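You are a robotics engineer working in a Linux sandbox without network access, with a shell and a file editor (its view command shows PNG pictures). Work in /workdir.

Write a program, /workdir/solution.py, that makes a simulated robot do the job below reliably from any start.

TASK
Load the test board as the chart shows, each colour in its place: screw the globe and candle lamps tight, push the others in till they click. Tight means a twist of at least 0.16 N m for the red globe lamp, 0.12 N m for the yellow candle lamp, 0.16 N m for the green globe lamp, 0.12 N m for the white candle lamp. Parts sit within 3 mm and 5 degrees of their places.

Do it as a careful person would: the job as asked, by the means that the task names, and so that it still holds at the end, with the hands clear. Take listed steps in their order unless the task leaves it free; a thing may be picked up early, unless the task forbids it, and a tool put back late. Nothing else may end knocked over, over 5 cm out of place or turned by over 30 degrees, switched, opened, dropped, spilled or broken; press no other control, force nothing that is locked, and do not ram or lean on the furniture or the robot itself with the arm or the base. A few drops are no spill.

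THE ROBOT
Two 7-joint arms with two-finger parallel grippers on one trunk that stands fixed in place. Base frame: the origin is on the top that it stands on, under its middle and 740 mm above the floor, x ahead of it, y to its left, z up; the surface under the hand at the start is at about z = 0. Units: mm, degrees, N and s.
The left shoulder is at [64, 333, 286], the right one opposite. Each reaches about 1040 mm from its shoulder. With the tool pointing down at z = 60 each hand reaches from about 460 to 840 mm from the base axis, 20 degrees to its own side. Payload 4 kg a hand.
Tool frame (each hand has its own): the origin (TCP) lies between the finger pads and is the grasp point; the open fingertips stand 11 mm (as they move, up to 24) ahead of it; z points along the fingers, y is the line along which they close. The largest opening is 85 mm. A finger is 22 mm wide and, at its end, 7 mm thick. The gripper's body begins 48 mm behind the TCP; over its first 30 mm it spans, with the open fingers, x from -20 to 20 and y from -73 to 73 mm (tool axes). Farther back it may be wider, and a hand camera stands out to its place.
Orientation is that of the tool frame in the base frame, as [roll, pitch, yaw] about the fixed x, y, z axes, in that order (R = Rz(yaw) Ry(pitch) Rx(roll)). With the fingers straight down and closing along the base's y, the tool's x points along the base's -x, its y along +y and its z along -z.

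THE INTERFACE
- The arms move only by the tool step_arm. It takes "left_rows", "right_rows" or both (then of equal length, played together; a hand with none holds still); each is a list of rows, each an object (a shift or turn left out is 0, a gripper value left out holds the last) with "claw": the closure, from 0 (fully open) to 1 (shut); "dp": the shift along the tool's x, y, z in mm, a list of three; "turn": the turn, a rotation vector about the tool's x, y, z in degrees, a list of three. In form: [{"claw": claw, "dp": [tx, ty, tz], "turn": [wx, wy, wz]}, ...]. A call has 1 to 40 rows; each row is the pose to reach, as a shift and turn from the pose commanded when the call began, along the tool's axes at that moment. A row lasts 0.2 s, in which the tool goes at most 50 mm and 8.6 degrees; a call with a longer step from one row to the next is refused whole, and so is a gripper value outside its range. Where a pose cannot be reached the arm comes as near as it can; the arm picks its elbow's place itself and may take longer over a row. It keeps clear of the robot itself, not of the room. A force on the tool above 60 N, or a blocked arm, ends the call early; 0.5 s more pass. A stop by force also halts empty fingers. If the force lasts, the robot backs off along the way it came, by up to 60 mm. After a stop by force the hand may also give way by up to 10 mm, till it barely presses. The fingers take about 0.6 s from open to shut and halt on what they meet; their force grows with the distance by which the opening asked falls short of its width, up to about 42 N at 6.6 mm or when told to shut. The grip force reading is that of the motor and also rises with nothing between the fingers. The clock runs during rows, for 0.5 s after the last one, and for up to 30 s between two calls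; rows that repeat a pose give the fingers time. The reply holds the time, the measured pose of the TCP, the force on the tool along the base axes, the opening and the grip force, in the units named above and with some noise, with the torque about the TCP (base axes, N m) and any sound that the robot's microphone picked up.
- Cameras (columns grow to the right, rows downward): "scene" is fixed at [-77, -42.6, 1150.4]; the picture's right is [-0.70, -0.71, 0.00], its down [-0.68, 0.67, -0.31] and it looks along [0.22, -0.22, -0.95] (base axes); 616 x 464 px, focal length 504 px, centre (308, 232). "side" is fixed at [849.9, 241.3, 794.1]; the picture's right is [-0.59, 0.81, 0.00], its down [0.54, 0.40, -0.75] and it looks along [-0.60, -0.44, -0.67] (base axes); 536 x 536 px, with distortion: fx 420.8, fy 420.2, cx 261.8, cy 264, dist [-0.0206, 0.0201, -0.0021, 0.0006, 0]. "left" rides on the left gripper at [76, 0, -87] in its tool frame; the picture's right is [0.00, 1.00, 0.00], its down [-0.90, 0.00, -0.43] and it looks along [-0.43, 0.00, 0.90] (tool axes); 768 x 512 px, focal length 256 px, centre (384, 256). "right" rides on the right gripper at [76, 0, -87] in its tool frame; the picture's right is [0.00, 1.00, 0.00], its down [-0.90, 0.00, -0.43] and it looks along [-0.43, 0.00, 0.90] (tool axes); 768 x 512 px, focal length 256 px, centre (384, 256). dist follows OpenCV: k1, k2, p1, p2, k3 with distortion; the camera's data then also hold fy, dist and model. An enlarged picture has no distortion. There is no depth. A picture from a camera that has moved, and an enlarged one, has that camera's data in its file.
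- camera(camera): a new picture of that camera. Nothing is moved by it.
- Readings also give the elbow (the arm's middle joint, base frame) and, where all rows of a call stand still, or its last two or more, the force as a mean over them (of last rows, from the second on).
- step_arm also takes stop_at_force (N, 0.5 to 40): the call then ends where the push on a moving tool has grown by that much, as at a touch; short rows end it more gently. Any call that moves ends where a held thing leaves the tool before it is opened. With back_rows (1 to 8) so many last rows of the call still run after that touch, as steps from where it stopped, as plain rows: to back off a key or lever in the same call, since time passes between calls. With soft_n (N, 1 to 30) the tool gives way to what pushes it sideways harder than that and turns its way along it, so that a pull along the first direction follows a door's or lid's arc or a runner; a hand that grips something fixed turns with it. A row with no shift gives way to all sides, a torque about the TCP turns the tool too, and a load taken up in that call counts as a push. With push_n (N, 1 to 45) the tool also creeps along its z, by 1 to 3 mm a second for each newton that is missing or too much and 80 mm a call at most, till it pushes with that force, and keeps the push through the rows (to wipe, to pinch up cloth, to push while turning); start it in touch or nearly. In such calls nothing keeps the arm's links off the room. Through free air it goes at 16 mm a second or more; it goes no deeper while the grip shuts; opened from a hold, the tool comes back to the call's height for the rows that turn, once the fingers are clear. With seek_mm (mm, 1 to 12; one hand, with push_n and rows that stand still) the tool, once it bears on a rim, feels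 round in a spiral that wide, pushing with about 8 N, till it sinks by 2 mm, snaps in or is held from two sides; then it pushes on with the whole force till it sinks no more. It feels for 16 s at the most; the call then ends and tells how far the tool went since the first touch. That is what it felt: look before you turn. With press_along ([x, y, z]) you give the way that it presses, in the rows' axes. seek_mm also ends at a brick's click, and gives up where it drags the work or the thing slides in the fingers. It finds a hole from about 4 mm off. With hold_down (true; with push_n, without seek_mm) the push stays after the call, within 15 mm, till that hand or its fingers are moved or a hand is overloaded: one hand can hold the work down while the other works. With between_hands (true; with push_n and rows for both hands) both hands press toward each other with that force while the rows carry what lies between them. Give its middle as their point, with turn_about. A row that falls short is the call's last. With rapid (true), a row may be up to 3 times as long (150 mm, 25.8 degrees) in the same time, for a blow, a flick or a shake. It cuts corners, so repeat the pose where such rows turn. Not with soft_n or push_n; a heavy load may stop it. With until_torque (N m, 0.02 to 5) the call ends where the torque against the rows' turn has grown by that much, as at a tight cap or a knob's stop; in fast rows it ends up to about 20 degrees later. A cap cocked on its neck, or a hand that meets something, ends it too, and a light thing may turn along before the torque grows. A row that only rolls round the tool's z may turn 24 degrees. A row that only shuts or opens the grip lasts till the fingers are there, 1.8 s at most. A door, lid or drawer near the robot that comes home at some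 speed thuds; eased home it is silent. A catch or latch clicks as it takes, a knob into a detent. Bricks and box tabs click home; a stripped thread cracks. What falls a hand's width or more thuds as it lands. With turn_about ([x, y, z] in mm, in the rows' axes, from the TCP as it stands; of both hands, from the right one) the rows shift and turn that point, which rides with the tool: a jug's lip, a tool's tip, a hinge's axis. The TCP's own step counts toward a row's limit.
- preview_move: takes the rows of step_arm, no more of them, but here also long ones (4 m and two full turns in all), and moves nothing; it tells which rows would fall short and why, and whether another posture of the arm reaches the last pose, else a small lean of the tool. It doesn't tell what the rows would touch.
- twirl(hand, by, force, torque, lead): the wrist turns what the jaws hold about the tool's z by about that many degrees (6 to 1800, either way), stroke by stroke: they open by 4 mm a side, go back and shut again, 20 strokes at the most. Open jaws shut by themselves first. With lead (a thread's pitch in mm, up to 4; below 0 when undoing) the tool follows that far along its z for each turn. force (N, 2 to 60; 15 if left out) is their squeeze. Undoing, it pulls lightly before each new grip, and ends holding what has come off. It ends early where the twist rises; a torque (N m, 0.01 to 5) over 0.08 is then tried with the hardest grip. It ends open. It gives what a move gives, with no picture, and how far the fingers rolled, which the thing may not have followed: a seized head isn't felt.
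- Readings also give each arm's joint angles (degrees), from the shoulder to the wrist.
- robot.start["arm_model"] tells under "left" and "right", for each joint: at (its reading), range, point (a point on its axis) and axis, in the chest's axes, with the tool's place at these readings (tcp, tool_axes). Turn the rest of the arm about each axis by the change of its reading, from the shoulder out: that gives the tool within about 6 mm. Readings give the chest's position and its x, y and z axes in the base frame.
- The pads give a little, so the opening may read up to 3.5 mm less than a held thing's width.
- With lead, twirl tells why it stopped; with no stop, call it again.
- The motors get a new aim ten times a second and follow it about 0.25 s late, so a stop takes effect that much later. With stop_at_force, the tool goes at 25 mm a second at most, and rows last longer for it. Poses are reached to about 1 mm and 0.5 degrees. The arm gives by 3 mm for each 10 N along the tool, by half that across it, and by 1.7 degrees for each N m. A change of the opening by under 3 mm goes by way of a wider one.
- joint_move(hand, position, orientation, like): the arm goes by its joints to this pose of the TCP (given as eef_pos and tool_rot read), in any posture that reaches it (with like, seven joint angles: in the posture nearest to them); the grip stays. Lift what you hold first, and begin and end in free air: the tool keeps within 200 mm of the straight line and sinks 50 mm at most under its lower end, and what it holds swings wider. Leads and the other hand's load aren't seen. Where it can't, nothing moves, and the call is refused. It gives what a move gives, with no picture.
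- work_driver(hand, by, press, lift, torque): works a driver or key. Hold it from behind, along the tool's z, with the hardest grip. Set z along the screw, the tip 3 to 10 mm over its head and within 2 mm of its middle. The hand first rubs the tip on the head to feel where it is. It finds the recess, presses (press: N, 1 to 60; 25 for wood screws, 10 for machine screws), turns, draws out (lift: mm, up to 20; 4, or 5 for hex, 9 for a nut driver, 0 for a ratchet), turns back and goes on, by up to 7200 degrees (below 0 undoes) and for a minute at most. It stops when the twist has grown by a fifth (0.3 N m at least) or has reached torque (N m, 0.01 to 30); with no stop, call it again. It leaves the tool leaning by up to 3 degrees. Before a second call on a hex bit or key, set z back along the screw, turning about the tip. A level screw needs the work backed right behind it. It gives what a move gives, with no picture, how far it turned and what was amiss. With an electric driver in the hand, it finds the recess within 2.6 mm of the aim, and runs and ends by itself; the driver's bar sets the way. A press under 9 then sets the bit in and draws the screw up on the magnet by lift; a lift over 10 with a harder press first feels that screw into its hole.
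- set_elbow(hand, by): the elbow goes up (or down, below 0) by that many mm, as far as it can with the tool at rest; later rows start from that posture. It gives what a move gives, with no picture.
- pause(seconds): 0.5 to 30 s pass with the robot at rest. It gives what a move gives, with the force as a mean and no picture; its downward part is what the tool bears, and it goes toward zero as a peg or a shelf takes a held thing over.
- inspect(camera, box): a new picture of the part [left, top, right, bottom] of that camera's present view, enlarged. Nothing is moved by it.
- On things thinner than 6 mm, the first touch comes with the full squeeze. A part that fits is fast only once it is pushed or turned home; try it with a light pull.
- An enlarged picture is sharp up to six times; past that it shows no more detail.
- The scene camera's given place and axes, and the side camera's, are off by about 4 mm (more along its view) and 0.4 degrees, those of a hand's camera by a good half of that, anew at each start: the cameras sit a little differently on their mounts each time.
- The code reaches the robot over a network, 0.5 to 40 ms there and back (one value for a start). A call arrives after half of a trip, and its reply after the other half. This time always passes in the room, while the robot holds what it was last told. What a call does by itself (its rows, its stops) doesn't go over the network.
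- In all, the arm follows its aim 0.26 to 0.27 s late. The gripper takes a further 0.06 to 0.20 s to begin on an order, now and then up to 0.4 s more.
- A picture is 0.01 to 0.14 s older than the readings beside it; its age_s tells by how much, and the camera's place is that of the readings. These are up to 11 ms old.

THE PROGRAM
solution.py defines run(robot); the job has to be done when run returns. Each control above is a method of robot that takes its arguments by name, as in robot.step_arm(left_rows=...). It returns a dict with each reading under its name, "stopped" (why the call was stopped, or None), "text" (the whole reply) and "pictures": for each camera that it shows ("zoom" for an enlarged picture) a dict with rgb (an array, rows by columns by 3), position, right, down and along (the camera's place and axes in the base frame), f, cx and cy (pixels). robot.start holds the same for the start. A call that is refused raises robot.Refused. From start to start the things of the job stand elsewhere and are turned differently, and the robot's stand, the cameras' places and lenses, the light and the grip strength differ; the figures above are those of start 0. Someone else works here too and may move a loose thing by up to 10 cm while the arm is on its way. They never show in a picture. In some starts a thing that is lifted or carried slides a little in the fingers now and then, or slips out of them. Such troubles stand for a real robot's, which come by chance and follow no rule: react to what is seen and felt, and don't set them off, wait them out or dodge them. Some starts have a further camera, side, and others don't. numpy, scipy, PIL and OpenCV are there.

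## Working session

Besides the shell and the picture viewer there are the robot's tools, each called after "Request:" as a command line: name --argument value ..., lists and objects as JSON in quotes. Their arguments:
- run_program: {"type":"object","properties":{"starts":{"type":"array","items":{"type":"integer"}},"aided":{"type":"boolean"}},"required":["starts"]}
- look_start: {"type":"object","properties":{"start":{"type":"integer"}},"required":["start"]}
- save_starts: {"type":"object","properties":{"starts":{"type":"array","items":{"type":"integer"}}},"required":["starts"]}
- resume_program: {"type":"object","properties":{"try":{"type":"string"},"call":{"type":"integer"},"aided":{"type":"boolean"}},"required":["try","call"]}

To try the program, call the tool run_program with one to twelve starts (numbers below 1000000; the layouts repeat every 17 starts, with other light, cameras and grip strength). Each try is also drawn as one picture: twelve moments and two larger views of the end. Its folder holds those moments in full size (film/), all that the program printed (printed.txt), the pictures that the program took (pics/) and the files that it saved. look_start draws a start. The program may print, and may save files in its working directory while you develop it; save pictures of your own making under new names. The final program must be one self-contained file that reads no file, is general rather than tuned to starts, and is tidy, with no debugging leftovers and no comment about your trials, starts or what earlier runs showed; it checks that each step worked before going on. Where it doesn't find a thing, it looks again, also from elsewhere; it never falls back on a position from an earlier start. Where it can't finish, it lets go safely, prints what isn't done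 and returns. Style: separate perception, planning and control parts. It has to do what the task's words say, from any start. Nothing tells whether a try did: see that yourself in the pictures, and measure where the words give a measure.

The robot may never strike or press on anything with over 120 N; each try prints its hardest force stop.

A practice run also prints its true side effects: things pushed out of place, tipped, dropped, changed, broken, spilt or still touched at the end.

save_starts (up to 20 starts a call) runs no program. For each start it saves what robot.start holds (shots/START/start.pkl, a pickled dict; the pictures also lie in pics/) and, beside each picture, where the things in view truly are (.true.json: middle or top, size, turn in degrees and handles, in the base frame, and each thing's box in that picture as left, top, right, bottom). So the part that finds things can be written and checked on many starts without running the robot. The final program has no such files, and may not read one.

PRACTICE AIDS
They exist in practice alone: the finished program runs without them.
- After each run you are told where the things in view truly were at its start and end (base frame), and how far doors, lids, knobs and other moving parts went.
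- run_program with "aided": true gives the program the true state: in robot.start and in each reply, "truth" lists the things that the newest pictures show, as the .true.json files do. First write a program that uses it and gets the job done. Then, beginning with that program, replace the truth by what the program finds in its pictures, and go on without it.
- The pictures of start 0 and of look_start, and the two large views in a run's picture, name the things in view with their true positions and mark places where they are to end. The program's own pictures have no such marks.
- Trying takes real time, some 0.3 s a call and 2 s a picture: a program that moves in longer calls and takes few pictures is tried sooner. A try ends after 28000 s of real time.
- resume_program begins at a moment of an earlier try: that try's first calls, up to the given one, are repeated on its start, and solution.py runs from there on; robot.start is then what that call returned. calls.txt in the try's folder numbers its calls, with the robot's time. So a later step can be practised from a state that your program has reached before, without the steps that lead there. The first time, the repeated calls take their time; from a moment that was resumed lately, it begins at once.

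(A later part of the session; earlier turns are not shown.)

View /workdir/v/m0.png

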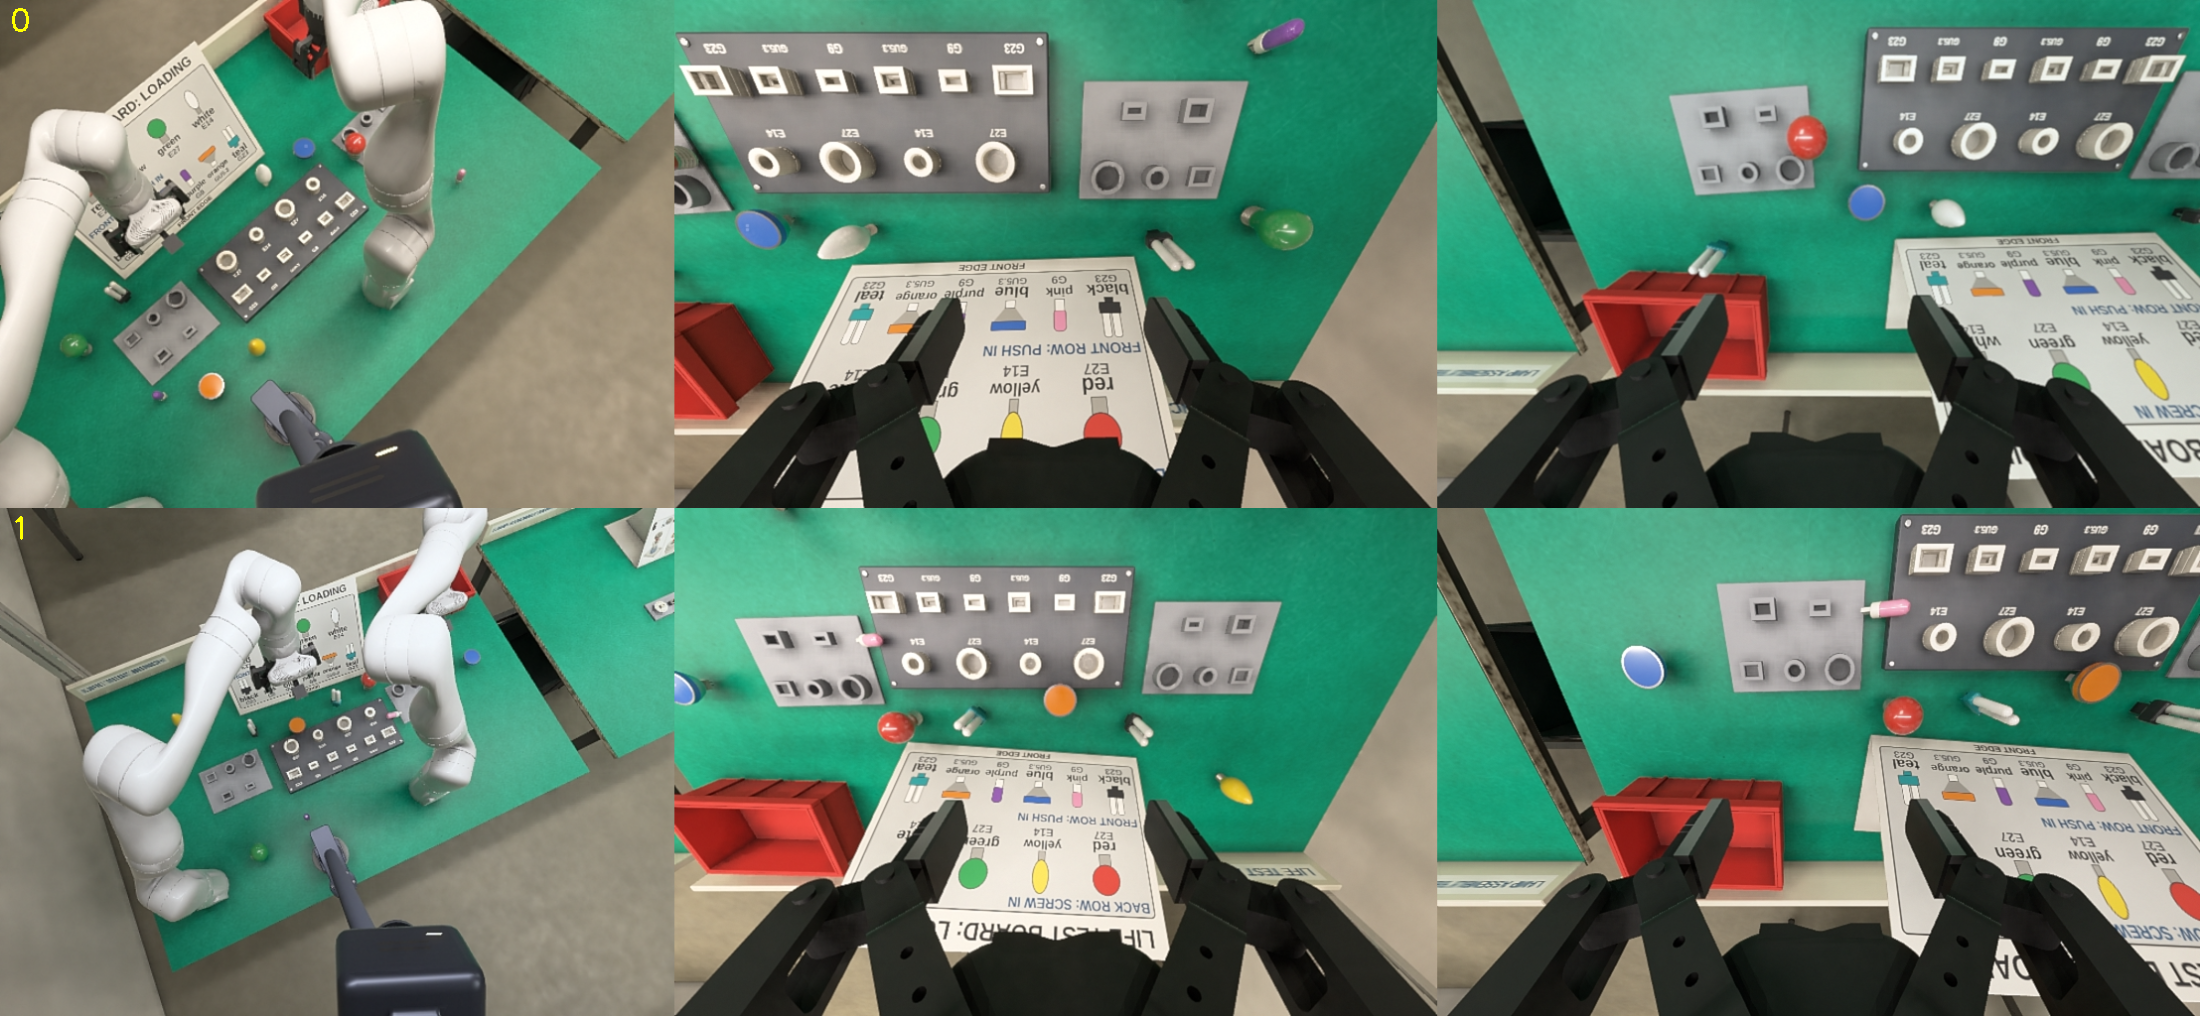

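View /workdir/v/m2.png

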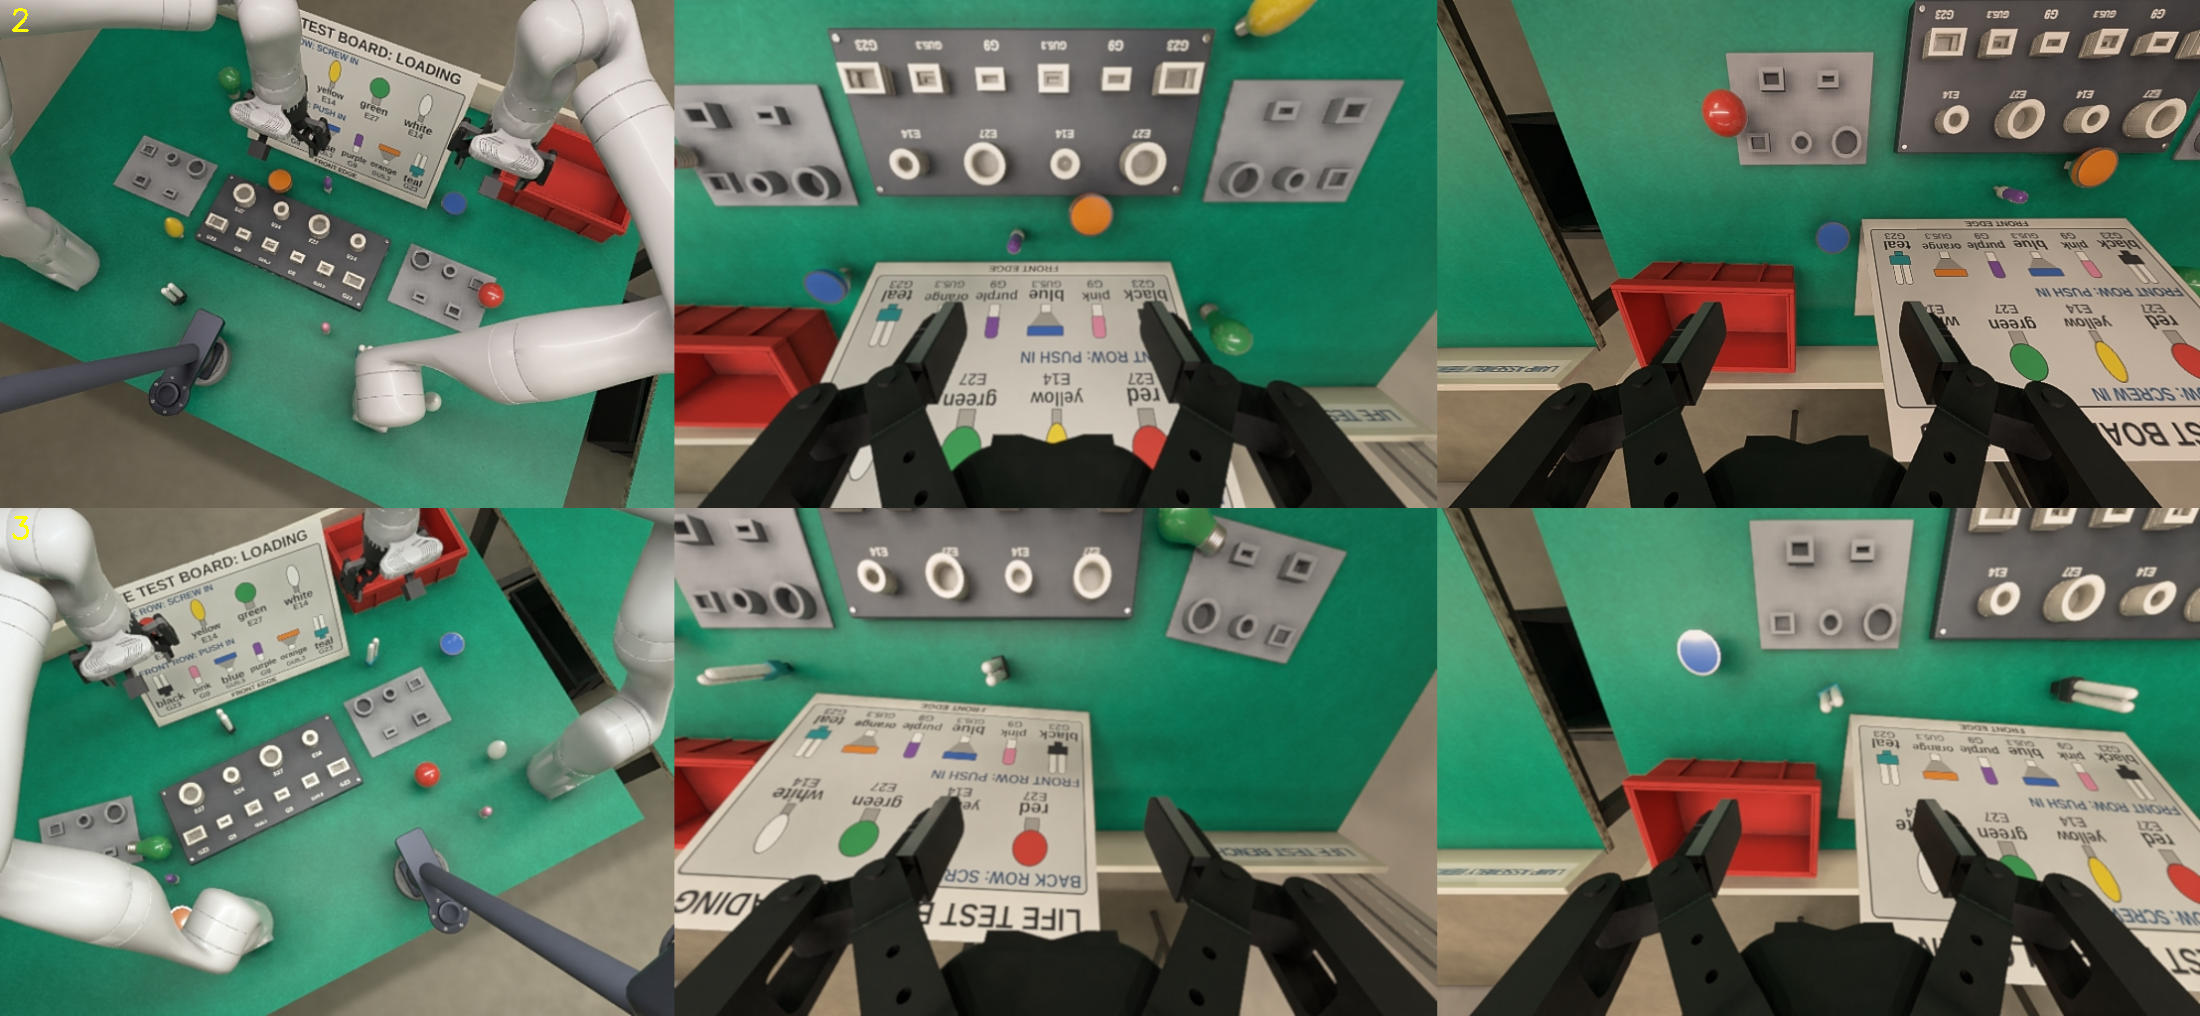

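```bash
cd /workdir; cat > mont2.py <<'E'
import pickle,numpy as np,cv2,sys
def ld(s): return pickle.load(open(f'shots/{s}/start.pkl','rb'))
for k,g in enumerate([range(4,10),range(10,17)]):
    ims=[]
    for s in g:
        i=ld(s)['pictures']['scene']['rgb']
        i=cv2.resize(i,(616,464)); cv2.putText(i,str(s),(10,30),0,1,(255,255,0),2); ims.append(i)
    while len(ims)%3: ims.append(ims[0]*0)
    cv2.imwrite(f'v/s{k}.png',np.vstack([np.hstack(ims[i:i+3]) for i in range(0,len(ims),3)])[:,:,::-1])
E
python3 mont2.py; python3 -c "
import pickle
for s in range(17):
    d=pickle.load(open(f'/workdir/shots/{s}/start.pkl','rb'))
    print(s,{c:(p['rgb'].shape[:2],p['f'],p.get('dist') is not None, p.get('model')) for c,p in d['pictures'].items()}, d['arm_model']['left']['point'][0],d['arm_model']['right']['point'][0])
"
```

```text
0 {'scene': ((464, 616), 504.2, False, None), 'right': ((512, 768), 256.0, False, None), 'left': ((512, 768), 256.0, False, None), 'side': ((536, 536), 420.8, True, 'radial')} [60.0, 330.0, -128.3] [60.0, -330.0, -128.3]
1 {'scene': ((464, 616), 367.4, False, None), 'right': ((512, 768), 256.0, False, None), 'left': ((512, 768), 256.0, False, None), 'side': ((536, 536), 555.5, True, 'radial')} [60.0, 330.0, -128.3] [60.0, -330.0, -128.3]
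2 {'scene': ((464, 616), 498.1, False, None), 'right': ((512, 768), 256.0, False, None), 'left': ((512, 768), 256.0, False, None), 'side': ((536, 536), 477.2, True, 'radial')} [60.0, 330.0, -128.3] [60.0, -330.0, -128.3]
3 {'scene': ((464, 616), 536.4, False, None), 'right': ((512, 768), 256.0, False, None), 'left': ((512, 768), 256.0, False, None), 'side': ((536, 536), 554.6, True, 'radial')} [60.0, 330.0, -128.3] [60.0, -330.0, -128.3]
4 {'scene': ((464, 616), 637.4, False, None), 'right': ((512, 768), 256.0, False, None), 'left': ((512, 768), 256.0, False, None), 'side': ((536, 536), 382.4, True, 'radial')} [60.0, 330.0, -128.3] [60.0, -330.0, -128.3]
5 {'scene': ((464, 616), 637.4, False, None), 'right': ((512, 768), 256.0, False, None), 'left': ((512, 768), 256.0, False, None), 'side': ((536, 536), 591.0, True, 'radial')} [60.0, 330.0, -128.3] [60.0, -330.0, -128.3]
6 {'scene': ((464, 616), 537.0, False, None), 'right': ((512, 768), 256.0, False, None), 'left': ((512, 768), 256.0, False, None), 'side': ((536, 536), 415.5, True, 'radial')} [60.0, 330.0, -128.3] [60.0, -330.0, -128.3]
7 {'scene': ((464, 616), 432.2, False, None), 'right': ((512, 768), 256.0, False, None), 'left': ((512, 768), 256.0, False, None), 'side': ((536, 536), 710.1, True, 'radial')} [60.0, 330.0, -128.3] [60.0, -330.0, -128.3]
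8 {'scene': ((464, 616), 568.4, False, None), 'right': ((512, 768), 256.0, False, None), 'left': ((512, 768), 256.0, False, None), 'side': ((536, 536), 710.1, True, 'radial')} [60.0, 330.0, -128.3] [60.0, -330.0, -128.3]
9 {'scene': ((464, 616), 553.9, False, None), 'right': ((512, 768), 256.0, False, None), 'left': ((512, 768), 256.0, False, None), 'side': ((536, 536), 579.7, True, 'radial')} [60.0, 330.0, -128.3] [60.0, -330.0, -128.3]
10 {'scene': ((464, 616), 464.1, False, None), 'right': ((512, 768), 256.0, False, None), 'left': ((512, 768), 256.0, False, None), 'side': ((536, 536), 710.1, True, 'radial')} [60.0, 330.0, -128.3] [60.0, -330.0, -128.3]
11 {'scene': ((464, 616), 505.8, False, None), 'right': ((512, 768), 256.0, False, None), 'left': ((512, 768), 256.0, False, None), 'side': ((536, 536), 710.1, True, 'radial')} [60.0, 330.0, -128.3] [60.0, -330.0, -128.3]
12 {'scene': ((464, 616), 508.3, False, None), 'right': ((512, 768), 256.0, False, None), 'left': ((512, 768), 256.0, False, None), 'side': ((536, 536), 512.8, True, 'radial')} [60.0, 330.0, -128.3] [60.0, -330.0, -128.3]
13 {'scene': ((464, 616), 312.5, False, None), 'right': ((512, 768), 256.0, False, None), 'left': ((512, 768), 256.0, False, None), 'side': ((536, 536), 467.7, True, 'radial')} [60.0, 330.0, -128.3] [60.0, -330.0, -128.3]
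14 {'scene': ((464, 616), 462.2, False, None), 'right': ((512, 768), 256.0, False, None), 'left': ((512, 768), 256.0, False, None), 'side': ((536, 536), 641.7, True, 'radial')} [60.0, 330.0, -128.3] [60.0, -330.0, -128.3]
15 {'scene': ((464, 616), 488.4, False, None), 'right': ((512, 768), 256.0, False, None), 'left': ((512, 768), 256.0, False, None), 'side': ((536, 536), 710.1, True, 'radial')} [60.0, 330.0, -128.3] [60.0, -330.0, -128.3]
16 {'scene': ((464, 616), 505.7, False, None), 'right': ((512, 768), 256.0, False, None), 'left': ((512, 768), 256.0, False, None), 'side': ((536, 536), 470.2, True, 'radial')} [60.0, 330.0, -128.3] [60.0, -330.0, -128.3]
```

View /workdir/v/s0.png

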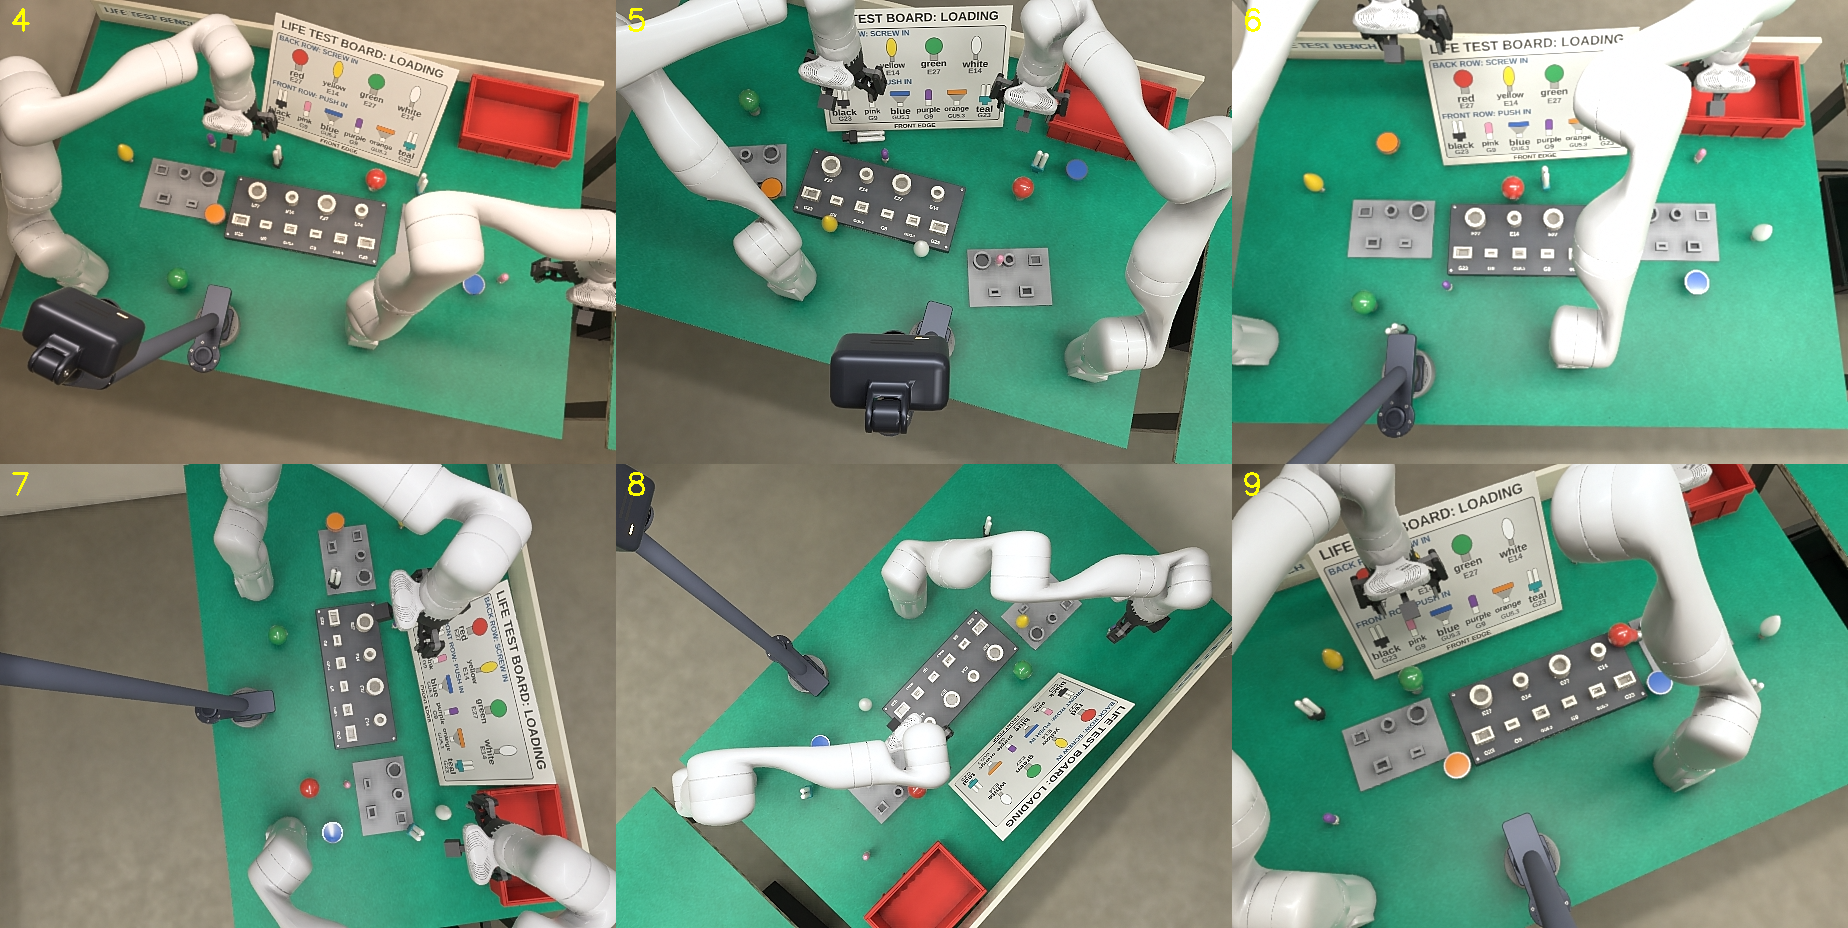

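View /workdir/v/s1.png

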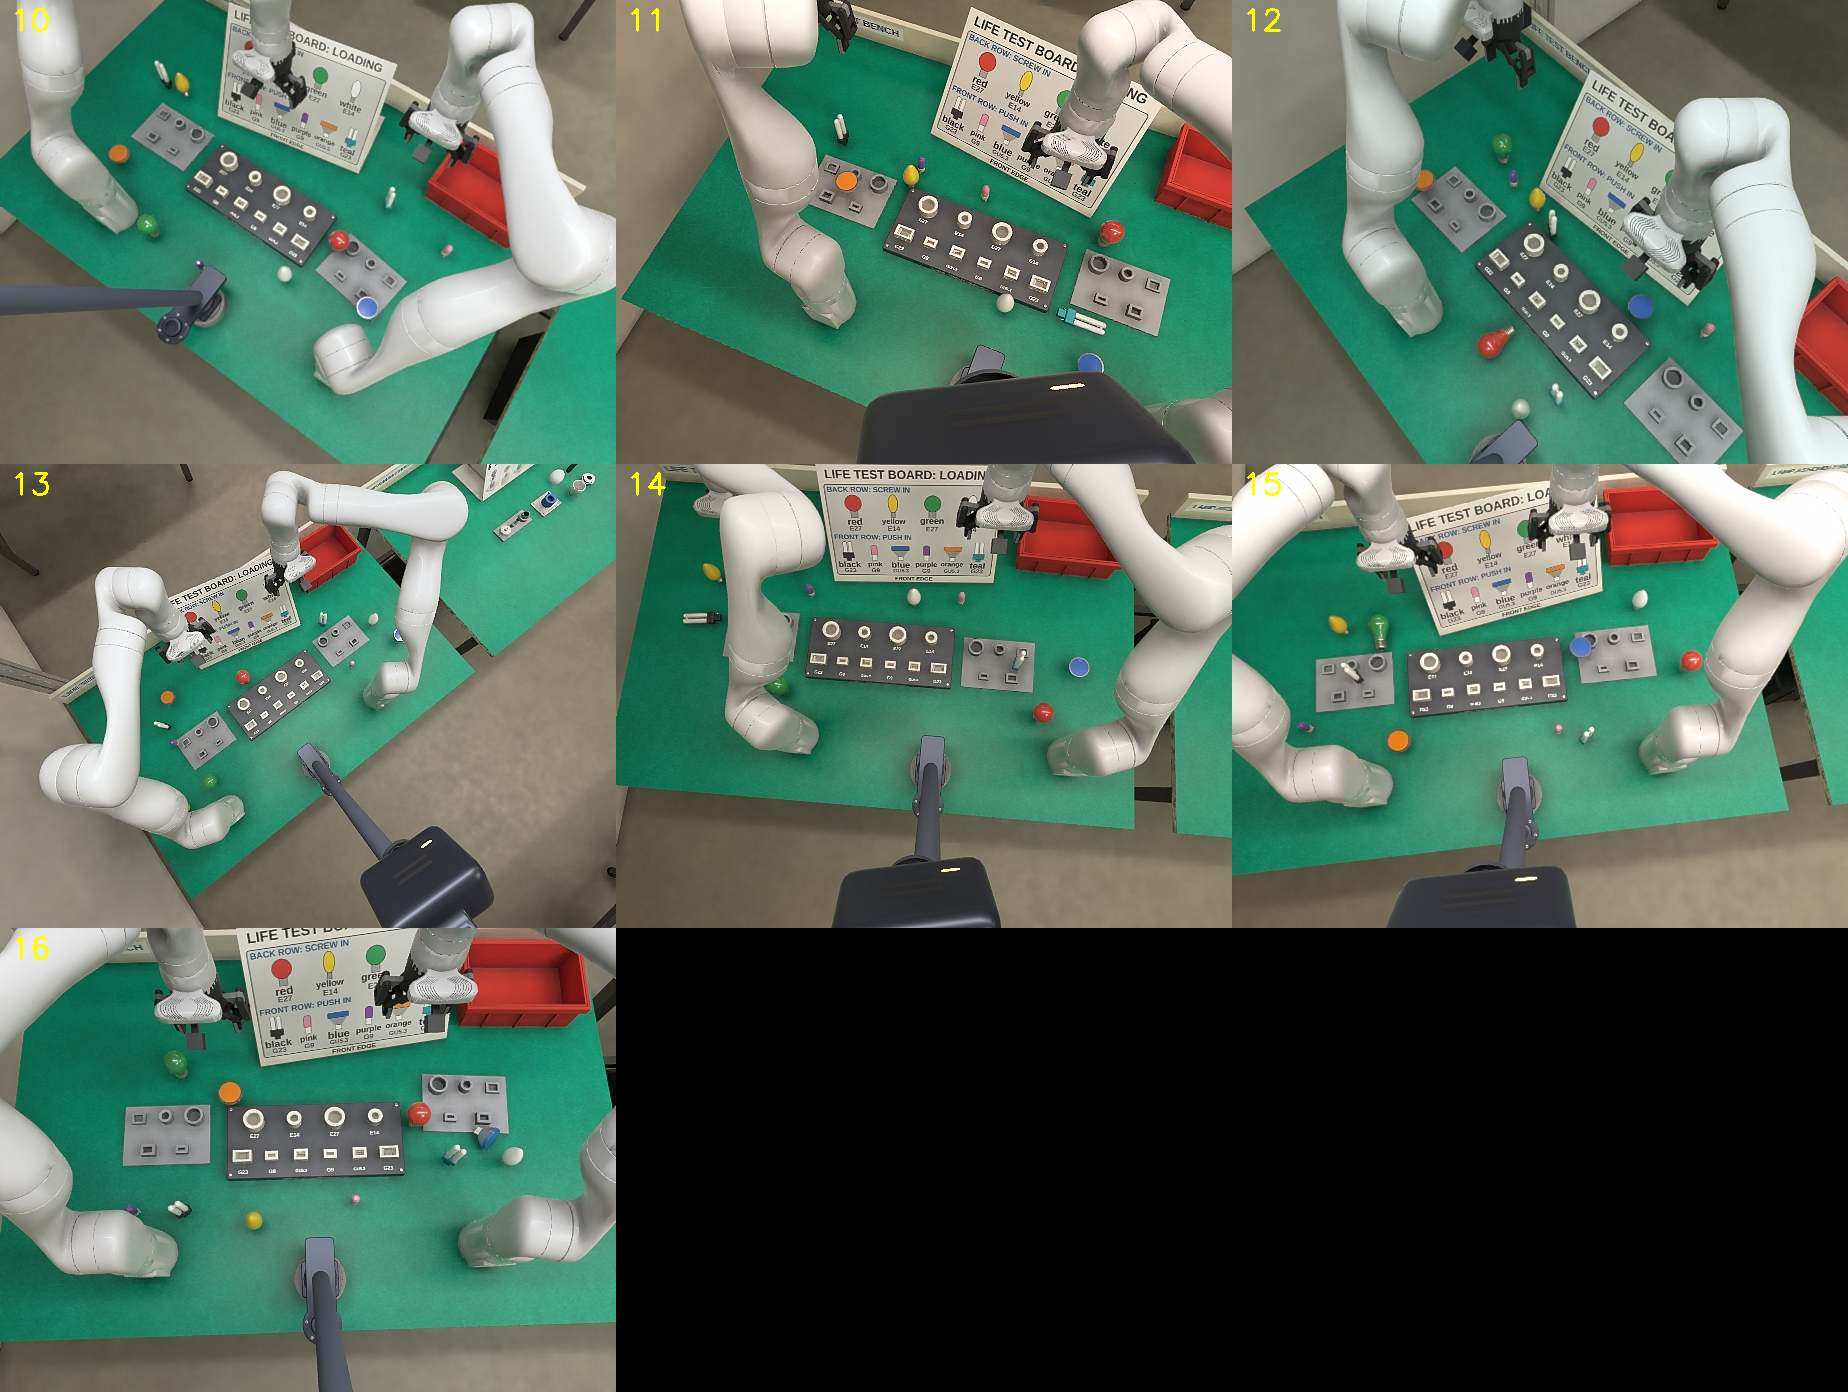

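```bash
cd /workdir; pip list 2>/dev/null | head -40; free -g; mkdir -p dev; cat > dev/xlib.py <<'E'
import numpy as np, pickle, time, os
from scipy.spatial.transform import Rotation as Rot
def rpy(a): return Rot.from_euler('xyz',a,degrees=True).as_matrix()
DOWN=rpy([180,0,180])
def Rz(a): return Rot.from_euler('z',a,degrees=True).as_matrix()
def Ry(a): return Rot.from_euler('y',a,degrees=True).as_matrix()
def Rx(a): return Rot.from_euler('x',a,degrees=True).as_matrix()
class X:
    def __init__(s,robot):
        s.r=robot; s.last=dict(robot.start); s.log=[]
    def pose(s,h): return np.array(s.last[h+'_eef_pos'],float), rpy(s.last[h+'_tool_rot'])
    def call(s,name,**k):
        t=time.time(); o=getattr(s.r,name)(**k); s.last.update(o); s.o=o; s.dt=time.time()-t
        return o
    def rows(s,h,p,R,v=40,w=8,claw=None):
        p0,R0=s.pose(h); dp=R0.T@(np.array(p,float)-p0); rv=Rot.from_matrix(R0.T@R).as_rotvec(degrees=True)
        n=int(max(1,np.ceil(np.linalg.norm(dp)/v),np.ceil(np.linalg.norm(rv)/w)))
        rows=[dict(dp=list(dp*i/n),turn=list(rv*i/n)) for i in range(1,n+1)]
        if claw is not None:
            for r in rows: r['claw']=claw
        return rows
    def go(s,h,p,R=None,v=40,w=8,claw=None,**k):
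        if R is None: R=s.pose(h)[1]
        o=s.call('step_arm',**{h+'_rows':s.rows(h,p,R,v,w,claw)},**k)
        q,Q=s.pose(h)
        print('go',h,np.round(p,1),'err',np.round(q-p,1),round(np.degrees(Rot.from_matrix(R.T@Q).magnitude()),2),o['stopped'],'t',o['t'],'J',o[h+'_joint angles'],'F',o[h+'_contact_force'],'pics',list(o.get('pictures',{})),round(s.dt,2))
        return o
    def pic(s,cam,box=None,tag=''):
        o=s.call('camera',camera=cam) if box is None else s.call('inspect',camera=cam,box=box)
        p=list(o['pictures'].values())[0]
        s.log.append(dict(tag=tag,cam=cam,box=box,pic=p,state={k:v for k,v in s.last.items() if k not in('pictures','arm_model')}))
        return p
    def save(s,name='log.pkl'): pickle.dump(s.log,open(name,'wb'))
def proj(p,X):
    d=np.atleast_2d(X)-p['position']; z=d@p['along']
    return np.c_[p['cx']+p['f']*(d@p['right'])/z,p['cy']+p['f']*(d@p['down'])/z]
E
cat dev/xlib.py > solution.py; cat >> solution.py <<'E'
def run(robot):
    x=X(robot)
    print(os.getcwd(), robot.start.keys())
    o=x.go('left',[300,-100,180],DOWN); print(o['text']); print(o.keys())
    p=x.pic('left'); print(x.o['text'], x.dt)
    p=x.pic('left',[256,100,512,300]); print(x.o['text'],x.dt,{k:(v.shape if k=='rgb' else v) for k,v in p.items()})
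    p=x.pic('left',[320,200,448,285]); print(x.o['text'],x.dt,{k:(v.shape if k=='rgb' else v) for k,v in p.items()})
    p=x.pic('scene',[200,150,350,330]); print(x.o['text'],x.dt,{k:(v.shape if k=='rgb' else v) for k,v in p.items()})
    o=x.call('preview_move',left_rows=x.rows('left',[130,-274,80],DOWN,v=200)); print(o)
    o=x.call('preview_move',left_rows=x.rows('left',[83,99,80],DOWN,v=200)); print(o)
    o=x.call('preview_move',left_rows=x.rows('left',[145,370,60],DOWN,v=200)); print(o)
    print(x.last.get('truth'))
    x.save()
E
```

```text
               total        used        free      shared  buff/cache   available
Mem:               3           0           3           0           0           3
Swap:              0           0           0
```

Request:
run_program --starts '[0]' --aided true

```text
start 0: the program ran to its end; ended at 2 s after 8 calls; force stops 0; side effects: none; picture: runs/002_start0/film.png
truly, at the start (base frame, mm): blue spot lamp middle [404.0, -424.0, 24.0], turned -48.0 degrees; orange spot lamp middle [152.0, 67.0, 24.0], turned 104.0 degrees; pink capsule lamp middle [112.0, -631.0, 29.0], turned 102.0 degrees; purple capsule lamp middle [213.0, 154.0, 29.0], turned 55.0 degrees; red globe lamp middle [322.0, -505.0, 50.0], turned -112.0 degrees; yellow candle lamp middle [145.0, -47.0, 47.0], turned 106.0 degrees; green globe lamp middle [398.0, 207.0, 44.0], turned -127.0 degrees; white candle lamp middle [416.0, -313.0, 47.0], turned -49.0 degrees; black tube lamp middle [427.0, 80.0, 51.0], turned -82.0 degrees; teal tube lamp middle [486.0, -653.0, 51.0], turned 72.0 degrees; loading chart middle [564.0, -150.0, 133.0], turned -88.0 degrees; lamp carrier middle [310.0, 65.0, 13.0], turned -90.0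 degrees; lamp carrier middle [331.0, -593.0, 13.0], turned -86.0 degrees; parts crate middle [620.0, -710.0, 45.0], turned -92.0 degrees
truly, at the end (base frame, mm): blue spot lamp middle [404.0, -424.0, 24.0], turned -48.0 degrees; orange spot lamp middle [152.0, 67.0, 24.0], turned 104.0 degrees; pink capsule lamp middle [112.0, -631.0, 29.0], turned 102.0 degrees; purple capsule lamp middle [213.0, 154.0, 29.0], turned 55.0 degrees; red globe lamp middle [322.0, -505.0, 50.0], turned -112.0 degrees; yellow candle lamp middle [145.0, -47.0, 47.0], turned 106.0 degrees; green globe lamp middle [398.0, 207.0, 44.0], turned -127.0 degrees; white candle lamp middle [416.0, -313.0, 47.0], turned -49.0 degrees; black tube lamp middle [427.0, 80.0, 51.0], turned -82.0 degrees; teal tube lamp middle [486.0, -653.0, 51.0], turned 72.0 degrees; lamp carrier middle [310.0, 65.0, 13.0], turned -90.0 degrees; loading chart middle [564.0, -150.0, 133.0], turned -88.0 degrees; lamp carrier middle [331.0, -593.0, 13.0], turned -86.0 degrees; parts crate middle [620.0, -710.0, 45.0], turned -92.0 degrees
.0, 26.0], 'yaw': -90.0, 'tilt': 0, 'foot_top_z': [0.0, 26.0]}, {'name': 'loading chart', 'centre': [564.0, -150.0, 133.0], 'size': [420.0, 193.0, 265.0], 'yaw': -88.0, 'tilt': 0, 'foot_top_z': [0.0, 265.0]}, {'name': 'lamp carrier', 'centre': [331.0, -593.0, 13.0], 'size': [184.0, 132.0, 26.0], 'yaw': -86.0, 'tilt': 0, 'foot_top_z': [0.0, 26.0]}, {'name': 'parts crate', 'centre': [620.0, -710.0, 45.0], 'size': [260.0, 170.0, 90.0], 'yaw': -92.0, 'tilt': 0, 'foot_top_z': [0.0, 90.0]}], 'pictures': {}}
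[{'name': 'blue spot lamp', 'centre': [404.0, -424.0, 24.0], 'size': [50.0, 50.0, 47.0], 'yaw': -48.0, 'tilt': 0, 'foot_top_z': [0.0, 47.0]}, {'name': 'orange spot lamp', 'centre': [152.0, 67.0, 24.0], 'size': [50.0, 50.0, 47.0], 'yaw': 104.0, 'tilt': 0, 'foot_top_z': [0.0, 47.0]}, {'name': 'pink capsule lamp', 'centre': [112.0, -631.0, 29.0], 'size': [17.0, 17.0, 58.0], 'yaw': 102.0, 'tilt': 0, 'foot_top_z': [0.0, 58.0]}, {'name': 'purple capsule lamp', 'centre': [213.0, 154.0, 29.0], 'size': [17.0, 17.0, 58.0], 'yaw': 55.0, 'tilt': 0, 'foot_top_z': [0.0, 58.0]}, {'name': 'red globe lamp', 'centre': [322.0, -505.0, 50.0], 'size': [49.0, 49.0, 88.0], 'yaw': -112.0, 'tilt': 0, 'foot_top_z': [6.0, 94.0]}, {'name': 'yellow candle lamp', 'centre': [145.0, -47.0, 47.0], 'size': [35.0, 35.0, 94.0], 'yaw': 106.0, 'tilt': 0, 'foot_top_z': [0.0, 94.0]}, {'name': 'green globe lamp', 'centre': [398.0, 207.0, 44.0], 'size': [49.0, 49.0, 88.0], 'yaw': -127.0, 'tilt': 0, 'foot_top_z': [0.0, 88.0]}, {'name': 'white candle lamp', 'centre': [416.0, -313.0, 47.0], 'size': [35.0, 35.0, 94.0], 'yaw': -49.0, 'tilt': 0, 'foot_top_z': [0.0, 94.0]}, {'name': 'black tube lamp', 'centre': [427.0, 80.0, 51.0], 'size': [32.0, 18.0, 101.0], 'yaw': -82.0, 'tilt': 0, 'foot_top_z': [0.0, 101.0]}, {'name': 'teal tube lamp', 'centre': [486.0, -653.0, 51.0], 'size': [32.0, 18.0, 101.0], 'yaw': 72.0, 'tilt': 0, 'foot_top_z': [0.0, 101.0]}, {'name': 'lamp carrier', 'centre': [310.0, 65.0, 13.0], 'size': [184.0, 132.0, 26.0], 'yaw': -90.0, 'tilt': 0, 'foot_top_z': [0.0, 26.0]}, {'name': 'loading chart', 'centre': [564.0, -150.0, 133.0], 'size': [420.0, 193.0, 265.0], 'yaw': -88.0, 'tilt': 0, 'foot_top_z': [0.0, 265.0]}, {'name': 'lamp carrier', 'centre': [331.0, -593.0, 13.0], 'size': [184.0, 132.0, 26.0], 'yaw':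 -86.0, 'tilt': 0, 'foot_top_z': [0.0, 26.0]}, {'name': 'parts crate', 'centre': [620.0, -710.0, 45.0], 'size': [260.0, 170.0, 90.0], 'yaw': -92.0, 'tilt': 0, 'foot_top_z': [0.0, 90.0]}]
```

```bash
cd /workdir; ls -R runs/002_start0 | head -50; cat runs/002_start0/calls.txt; cut -c1-900 runs/002_start0/printed.txt | head -120
```

```text
runs/002_start0:
calls.txt
film
film.png
log.pkl
pics
printed.txt
solution.py

runs/002_start0/film:
00_0s.png
01_0s.png
02_0s.png
03_0s.png
04_0s.png
05_0s.png
06_2s.png
07_2s.png
08_2s.png
09_2s.png
10_2s.png
11_2s.png

runs/002_start0/pics:
000_left.json
000_left.png
000_right.json
000_right.png
000_scene.json
000_scene.png
000_side.json
000_side.png
002_left.json
002_left.png
003_zoom.json
003_zoom.png
004_zoom.json
004_zoom.png
005_zoom.json
005_zoom.png
1 1.3 s step_arm
2 1.3 s camera
3 1.3 s inspect
4 1.4 s inspect
5 1.4 s inspect
6 1.4 s preview_move
7 1.5 s preview_move
8 1.5 s preview_move
/workdir/runs/002_start0 dict_keys(['stopped', 'text', 't', 'left_eef_pos', 'left_tool_rot', 'left_contact_force', 'left_torque', 'left_width', 'left_grasp_force', 'left_joint angles', 'left_elbow', 'right_eef_pos', 'right_tool_rot', 'right_contact_force', 'right_torque', 'right_width', 'right_grasp_force', 'right_joint angles', 'right_elbow', 'chest position', 'chest axes', 'truth', 'pictures', 'arm_model'])
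go left [ 300 -100  180] err [-1.9  0.  -0.7] 0.14 None t 1.3 J [62.1, 31.3, 1.8, 88.5, -0.9, 60.2, 119.8] F [0.4, -1.0, 0.2] pics [] 1.24
t: 1.3
left_eef_pos: [298.1, -100.0, 179.3]
left_tool_rot: [179.9, 0.1, 180.0]
left_contact_force: [0.4, -1.0, 0.2]
left_torque: [0.02, 0.0, 0.01]
left_width: 85.0
left_grasp_force: 0.0
left_joint angles: [62.1, 31.3, 1.8, 88.5, -0.9, 60.2, 119.8]
left_elbow: [170.0, 137.3, 641.9]
right_eef_pos: [390.8, -490.5, 312.0]
right_tool_rot: [179.9, 0.0, -180.0]
right_contact_force: [0.2, 0.4, 0.0]
right_torque: [-0.01, -0.02, 0.05]
right_width: 85.2
right_grasp_force: 0.0
right_joint angles: [8.2, 9.6, 41.0, 97.1, -6.5, 75.7, -146.0]
right_elbow: [132.9, -326.2, 703.6]
left joints allow a turn about the tool's z of: [110.0, -340.0]
chest position: [0.2, 0.1, 285.9]
chest axes: [[1.0, 0.0, 0.0], [0.0, 1.0, 0.0], [0.0, 0.0, 1.0]]
dict_keys(['stopped', 'text', 't', 'left_eef_pos', 'left_tool_rot', 'left_contact_force', 'left_torque', 'left_width', 'left_grasp_force', 'left_joint angles', 'left_elbow', 'right_eef_pos', 'right_tool_rot', 'right_contact_force', 'right_torque', 'right_width', 'right_grasp_force', 'right_joint angles', 'right_elbow', "left joints allow a turn about the tool's z of", 'chest position', 'chest axes', 'truth', 'pictures'])
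taken 1.4445526599884033
2.56 times; it has an f, cx and cy of its own 1.2734284400939941 {'position': array([221.9, -99.4, 265.7]), 'right': array([-1.e-04,  1.e+00,  1.e-03]), 'down': array([ 9.019e-01, -3.000e-04,  4.318e-01]), 'along': array([ 0.4318,  0.001 , -0.9019]), 'f': 655.3, 'cx': 384.0, 'cy': 399.4, 'age_s': 0.034, 'rgb': (512, 768, 3)}
6.00 times; it has an f, cx and cy of its own 0.9456186294555664 {'position': array([221.9, -99.3, 265.7]), 'right': array([1.e-04, 1.e+00, 9.e-04]), 'down': array([ 9.021e-01, -4.000e-04,  4.314e-01]), 'along': array([ 4.314e-01,  8.000e-04, -9.021e-01]), 'f': 1535.8, 'cx': 384.0, 'cy': 337.0, 'age_s': 0.041, 'rgb': (512, 768, 3)}
2.58 times; it has an f, cx and cy of its own 0.9610841274261475 {'position': array([ -77. ,  -42.6, 1150.4]), 'right': array([-0.704 , -0.7102,  0.    ]), 'down': array([-0.6754,  0.6695, -0.3092]), 'along': array([ 0.2196, -0.2177, -0.951 ]), 'f': 1299.7, 'cx': 393.1, 'cy': 211.4, 'age_s': 0.024, 'rgb': (464, 616, 3)}
{'stopped': None, 'text': 'left hand would fall short: row 2 (row 2: the arm would meet the other arm; short by 52.0 mm and 0.0 degrees; no clear posture reaches the last pose from here; it does with the tool turned by [-30.0, 0.0, 0.0] degrees about the base axes)', 'left hand would fall short': 'row 2 (row 2: the arm would meet the other arm; short by 52.0 mm and 0.0 degrees; no clear posture reaches the last pose from here; it does with the tool turned by [-30.0, 0.0, 0.0] degrees about the base axes)', 'truth': [{'name': 'blue spot lamp', 'centre': [404.0, -424.0, 24.0], 'size': [50.0, 50.0, 47.0], 'yaw': -48.0, 'tilt': 0, 'foot_top_z': [0.0, 47.0]}, {'name': 'orange spot lamp', 'centre': [152.0, 67.0, 24.0], 'size': [50.0, 50.0, 47.0], 'yaw': 104.0, 'tilt': 0, 'foot_top_z': [0.0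, 47.0]}, {'name': 'pink capsule lamp', 'centre': [112.0, -631.0, 29.0], 'size': [17.0, 17.0, 58.0], 'yaw'
{'stopped': None, 'text': 'every row is in reach', 'every row is in reach': '', 'truth': [{'name': 'blue spot lamp', 'centre': [404.0, -424.0, 24.0], 'size': [50.0, 50.0, 47.0], 'yaw': -48.0, 'tilt': 0, 'foot_top_z': [0.0, 47.0]}, {'name': 'orange spot lamp', 'centre': [152.0, 67.0, 24.0], 'size': [50.0, 50.0, 47.0], 'yaw': 104.0, 'tilt': 0, 'foot_top_z': [0.0, 47.0]}, {'name': 'pink capsule lamp', 'centre': [112.0, -631.0, 29.0], 'size': [17.0, 17.0, 58.0], 'yaw': 102.0, 'tilt': 0, 'foot_top_z': [0.0, 58.0]}, {'name': 'purple capsule lamp', 'centre': [213.0, 154.0, 29.0], 'size': [17.0, 17.0, 58.0], 'yaw': 55.0, 'tilt': 0, 'foot_top_z': [0.0, 58.0]}, {'name': 'red globe lamp', 'centre': [322.0, -505.0, 50.0], 'size': [49.0, 49.0, 88.0], 'yaw': -112.0, 'tilt': 0, 'foot_top_z': [6.0, 94.0]}, {'name': 'yellow candle lamp', 'centre': [145.0, -47.0, 47.0], 'size': [35.0, 35.0, 94.0], 'yaw': 
{'stopped': None, 'text': 'left hand would fall short: row 2, 3 (row 2: joint 4 at its end (1 is at the shoulder); short by 28.0 mm and 0.0 degrees; no clear posture reaches the last pose from here; it does with the tool turned by [-21.0, 21.0, 0.0] degrees about the base axes)', 'left hand would fall short': 'row 2, 3 (row 2: joint 4 at its end (1 is at the shoulder); short by 28.0 mm and 0.0 degrees; no clear posture reaches the last pose from here; it does with the tool turned by [-21.0, 21.0, 0.0] degrees about the base axes)', 'truth': [{'name': 'blue spot lamp', 'centre': [404.0, -424.0, 24.0], 'size': [50.0, 50.0, 47.0], 'yaw': -48.0, 'tilt': 0, 'foot_top_z': [0.0, 47.0]}, {'name': 'orange spot lamp', 'centre': [152.0, 67.0, 24.0], 'size': [50.0, 50.0, 47.0], 'yaw': 104.0, 'tilt':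 0, 'foot_top_z': [0.0, 47.0]}, {'name': 'pink capsule lamp', 'centre': [112.0, -631.0, 29.0], 'size':
[{'name': 'blue spot lamp', 'centre': [404.0, -424.0, 24.0], 'size': [50.0, 50.0, 47.0], 'yaw': -48.0, 'tilt': 0, 'foot_top_z': [0.0, 47.0]}, {'name': 'orange spot lamp', 'centre': [152.0, 67.0, 24.0], 'size': [50.0, 50.0, 47.0], 'yaw': 104.0, 'tilt': 0, 'foot_top_z': [0.0, 47.0]}, {'name': 'pink capsule lamp', 'centre': [112.0, -631.0, 29.0], 'size': [17.0, 17.0, 58.0], 'yaw': 102.0, 'tilt': 0, 'foot_top_z': [0.0, 58.0]}, {'name': 'purple capsule lamp', 'centre': [213.0, 154.0, 29.0], 'size': [17.0, 17.0, 58.0], 'yaw': 55.0, 'tilt': 0, 'foot_top_z': [0.0, 58.0]}, {'name': 'red globe lamp', 'centre': [322.0, -505.0, 50.0], 'size': [49.0, 49.0, 88.0], 'yaw': -112.0, 'tilt': 0, 'foot_top_z': [6.0, 94.0]}, {'name': 'yellow candle lamp', 'centre': [145.0, -47.0, 47.0], 'size': [35.0, 35.0, 94.0], 'yaw': 106.0, 'tilt': 0, 'foot_top_z': [0.0, 94.0]}, {'name': 'green globe lamp', 'centre': [398
```

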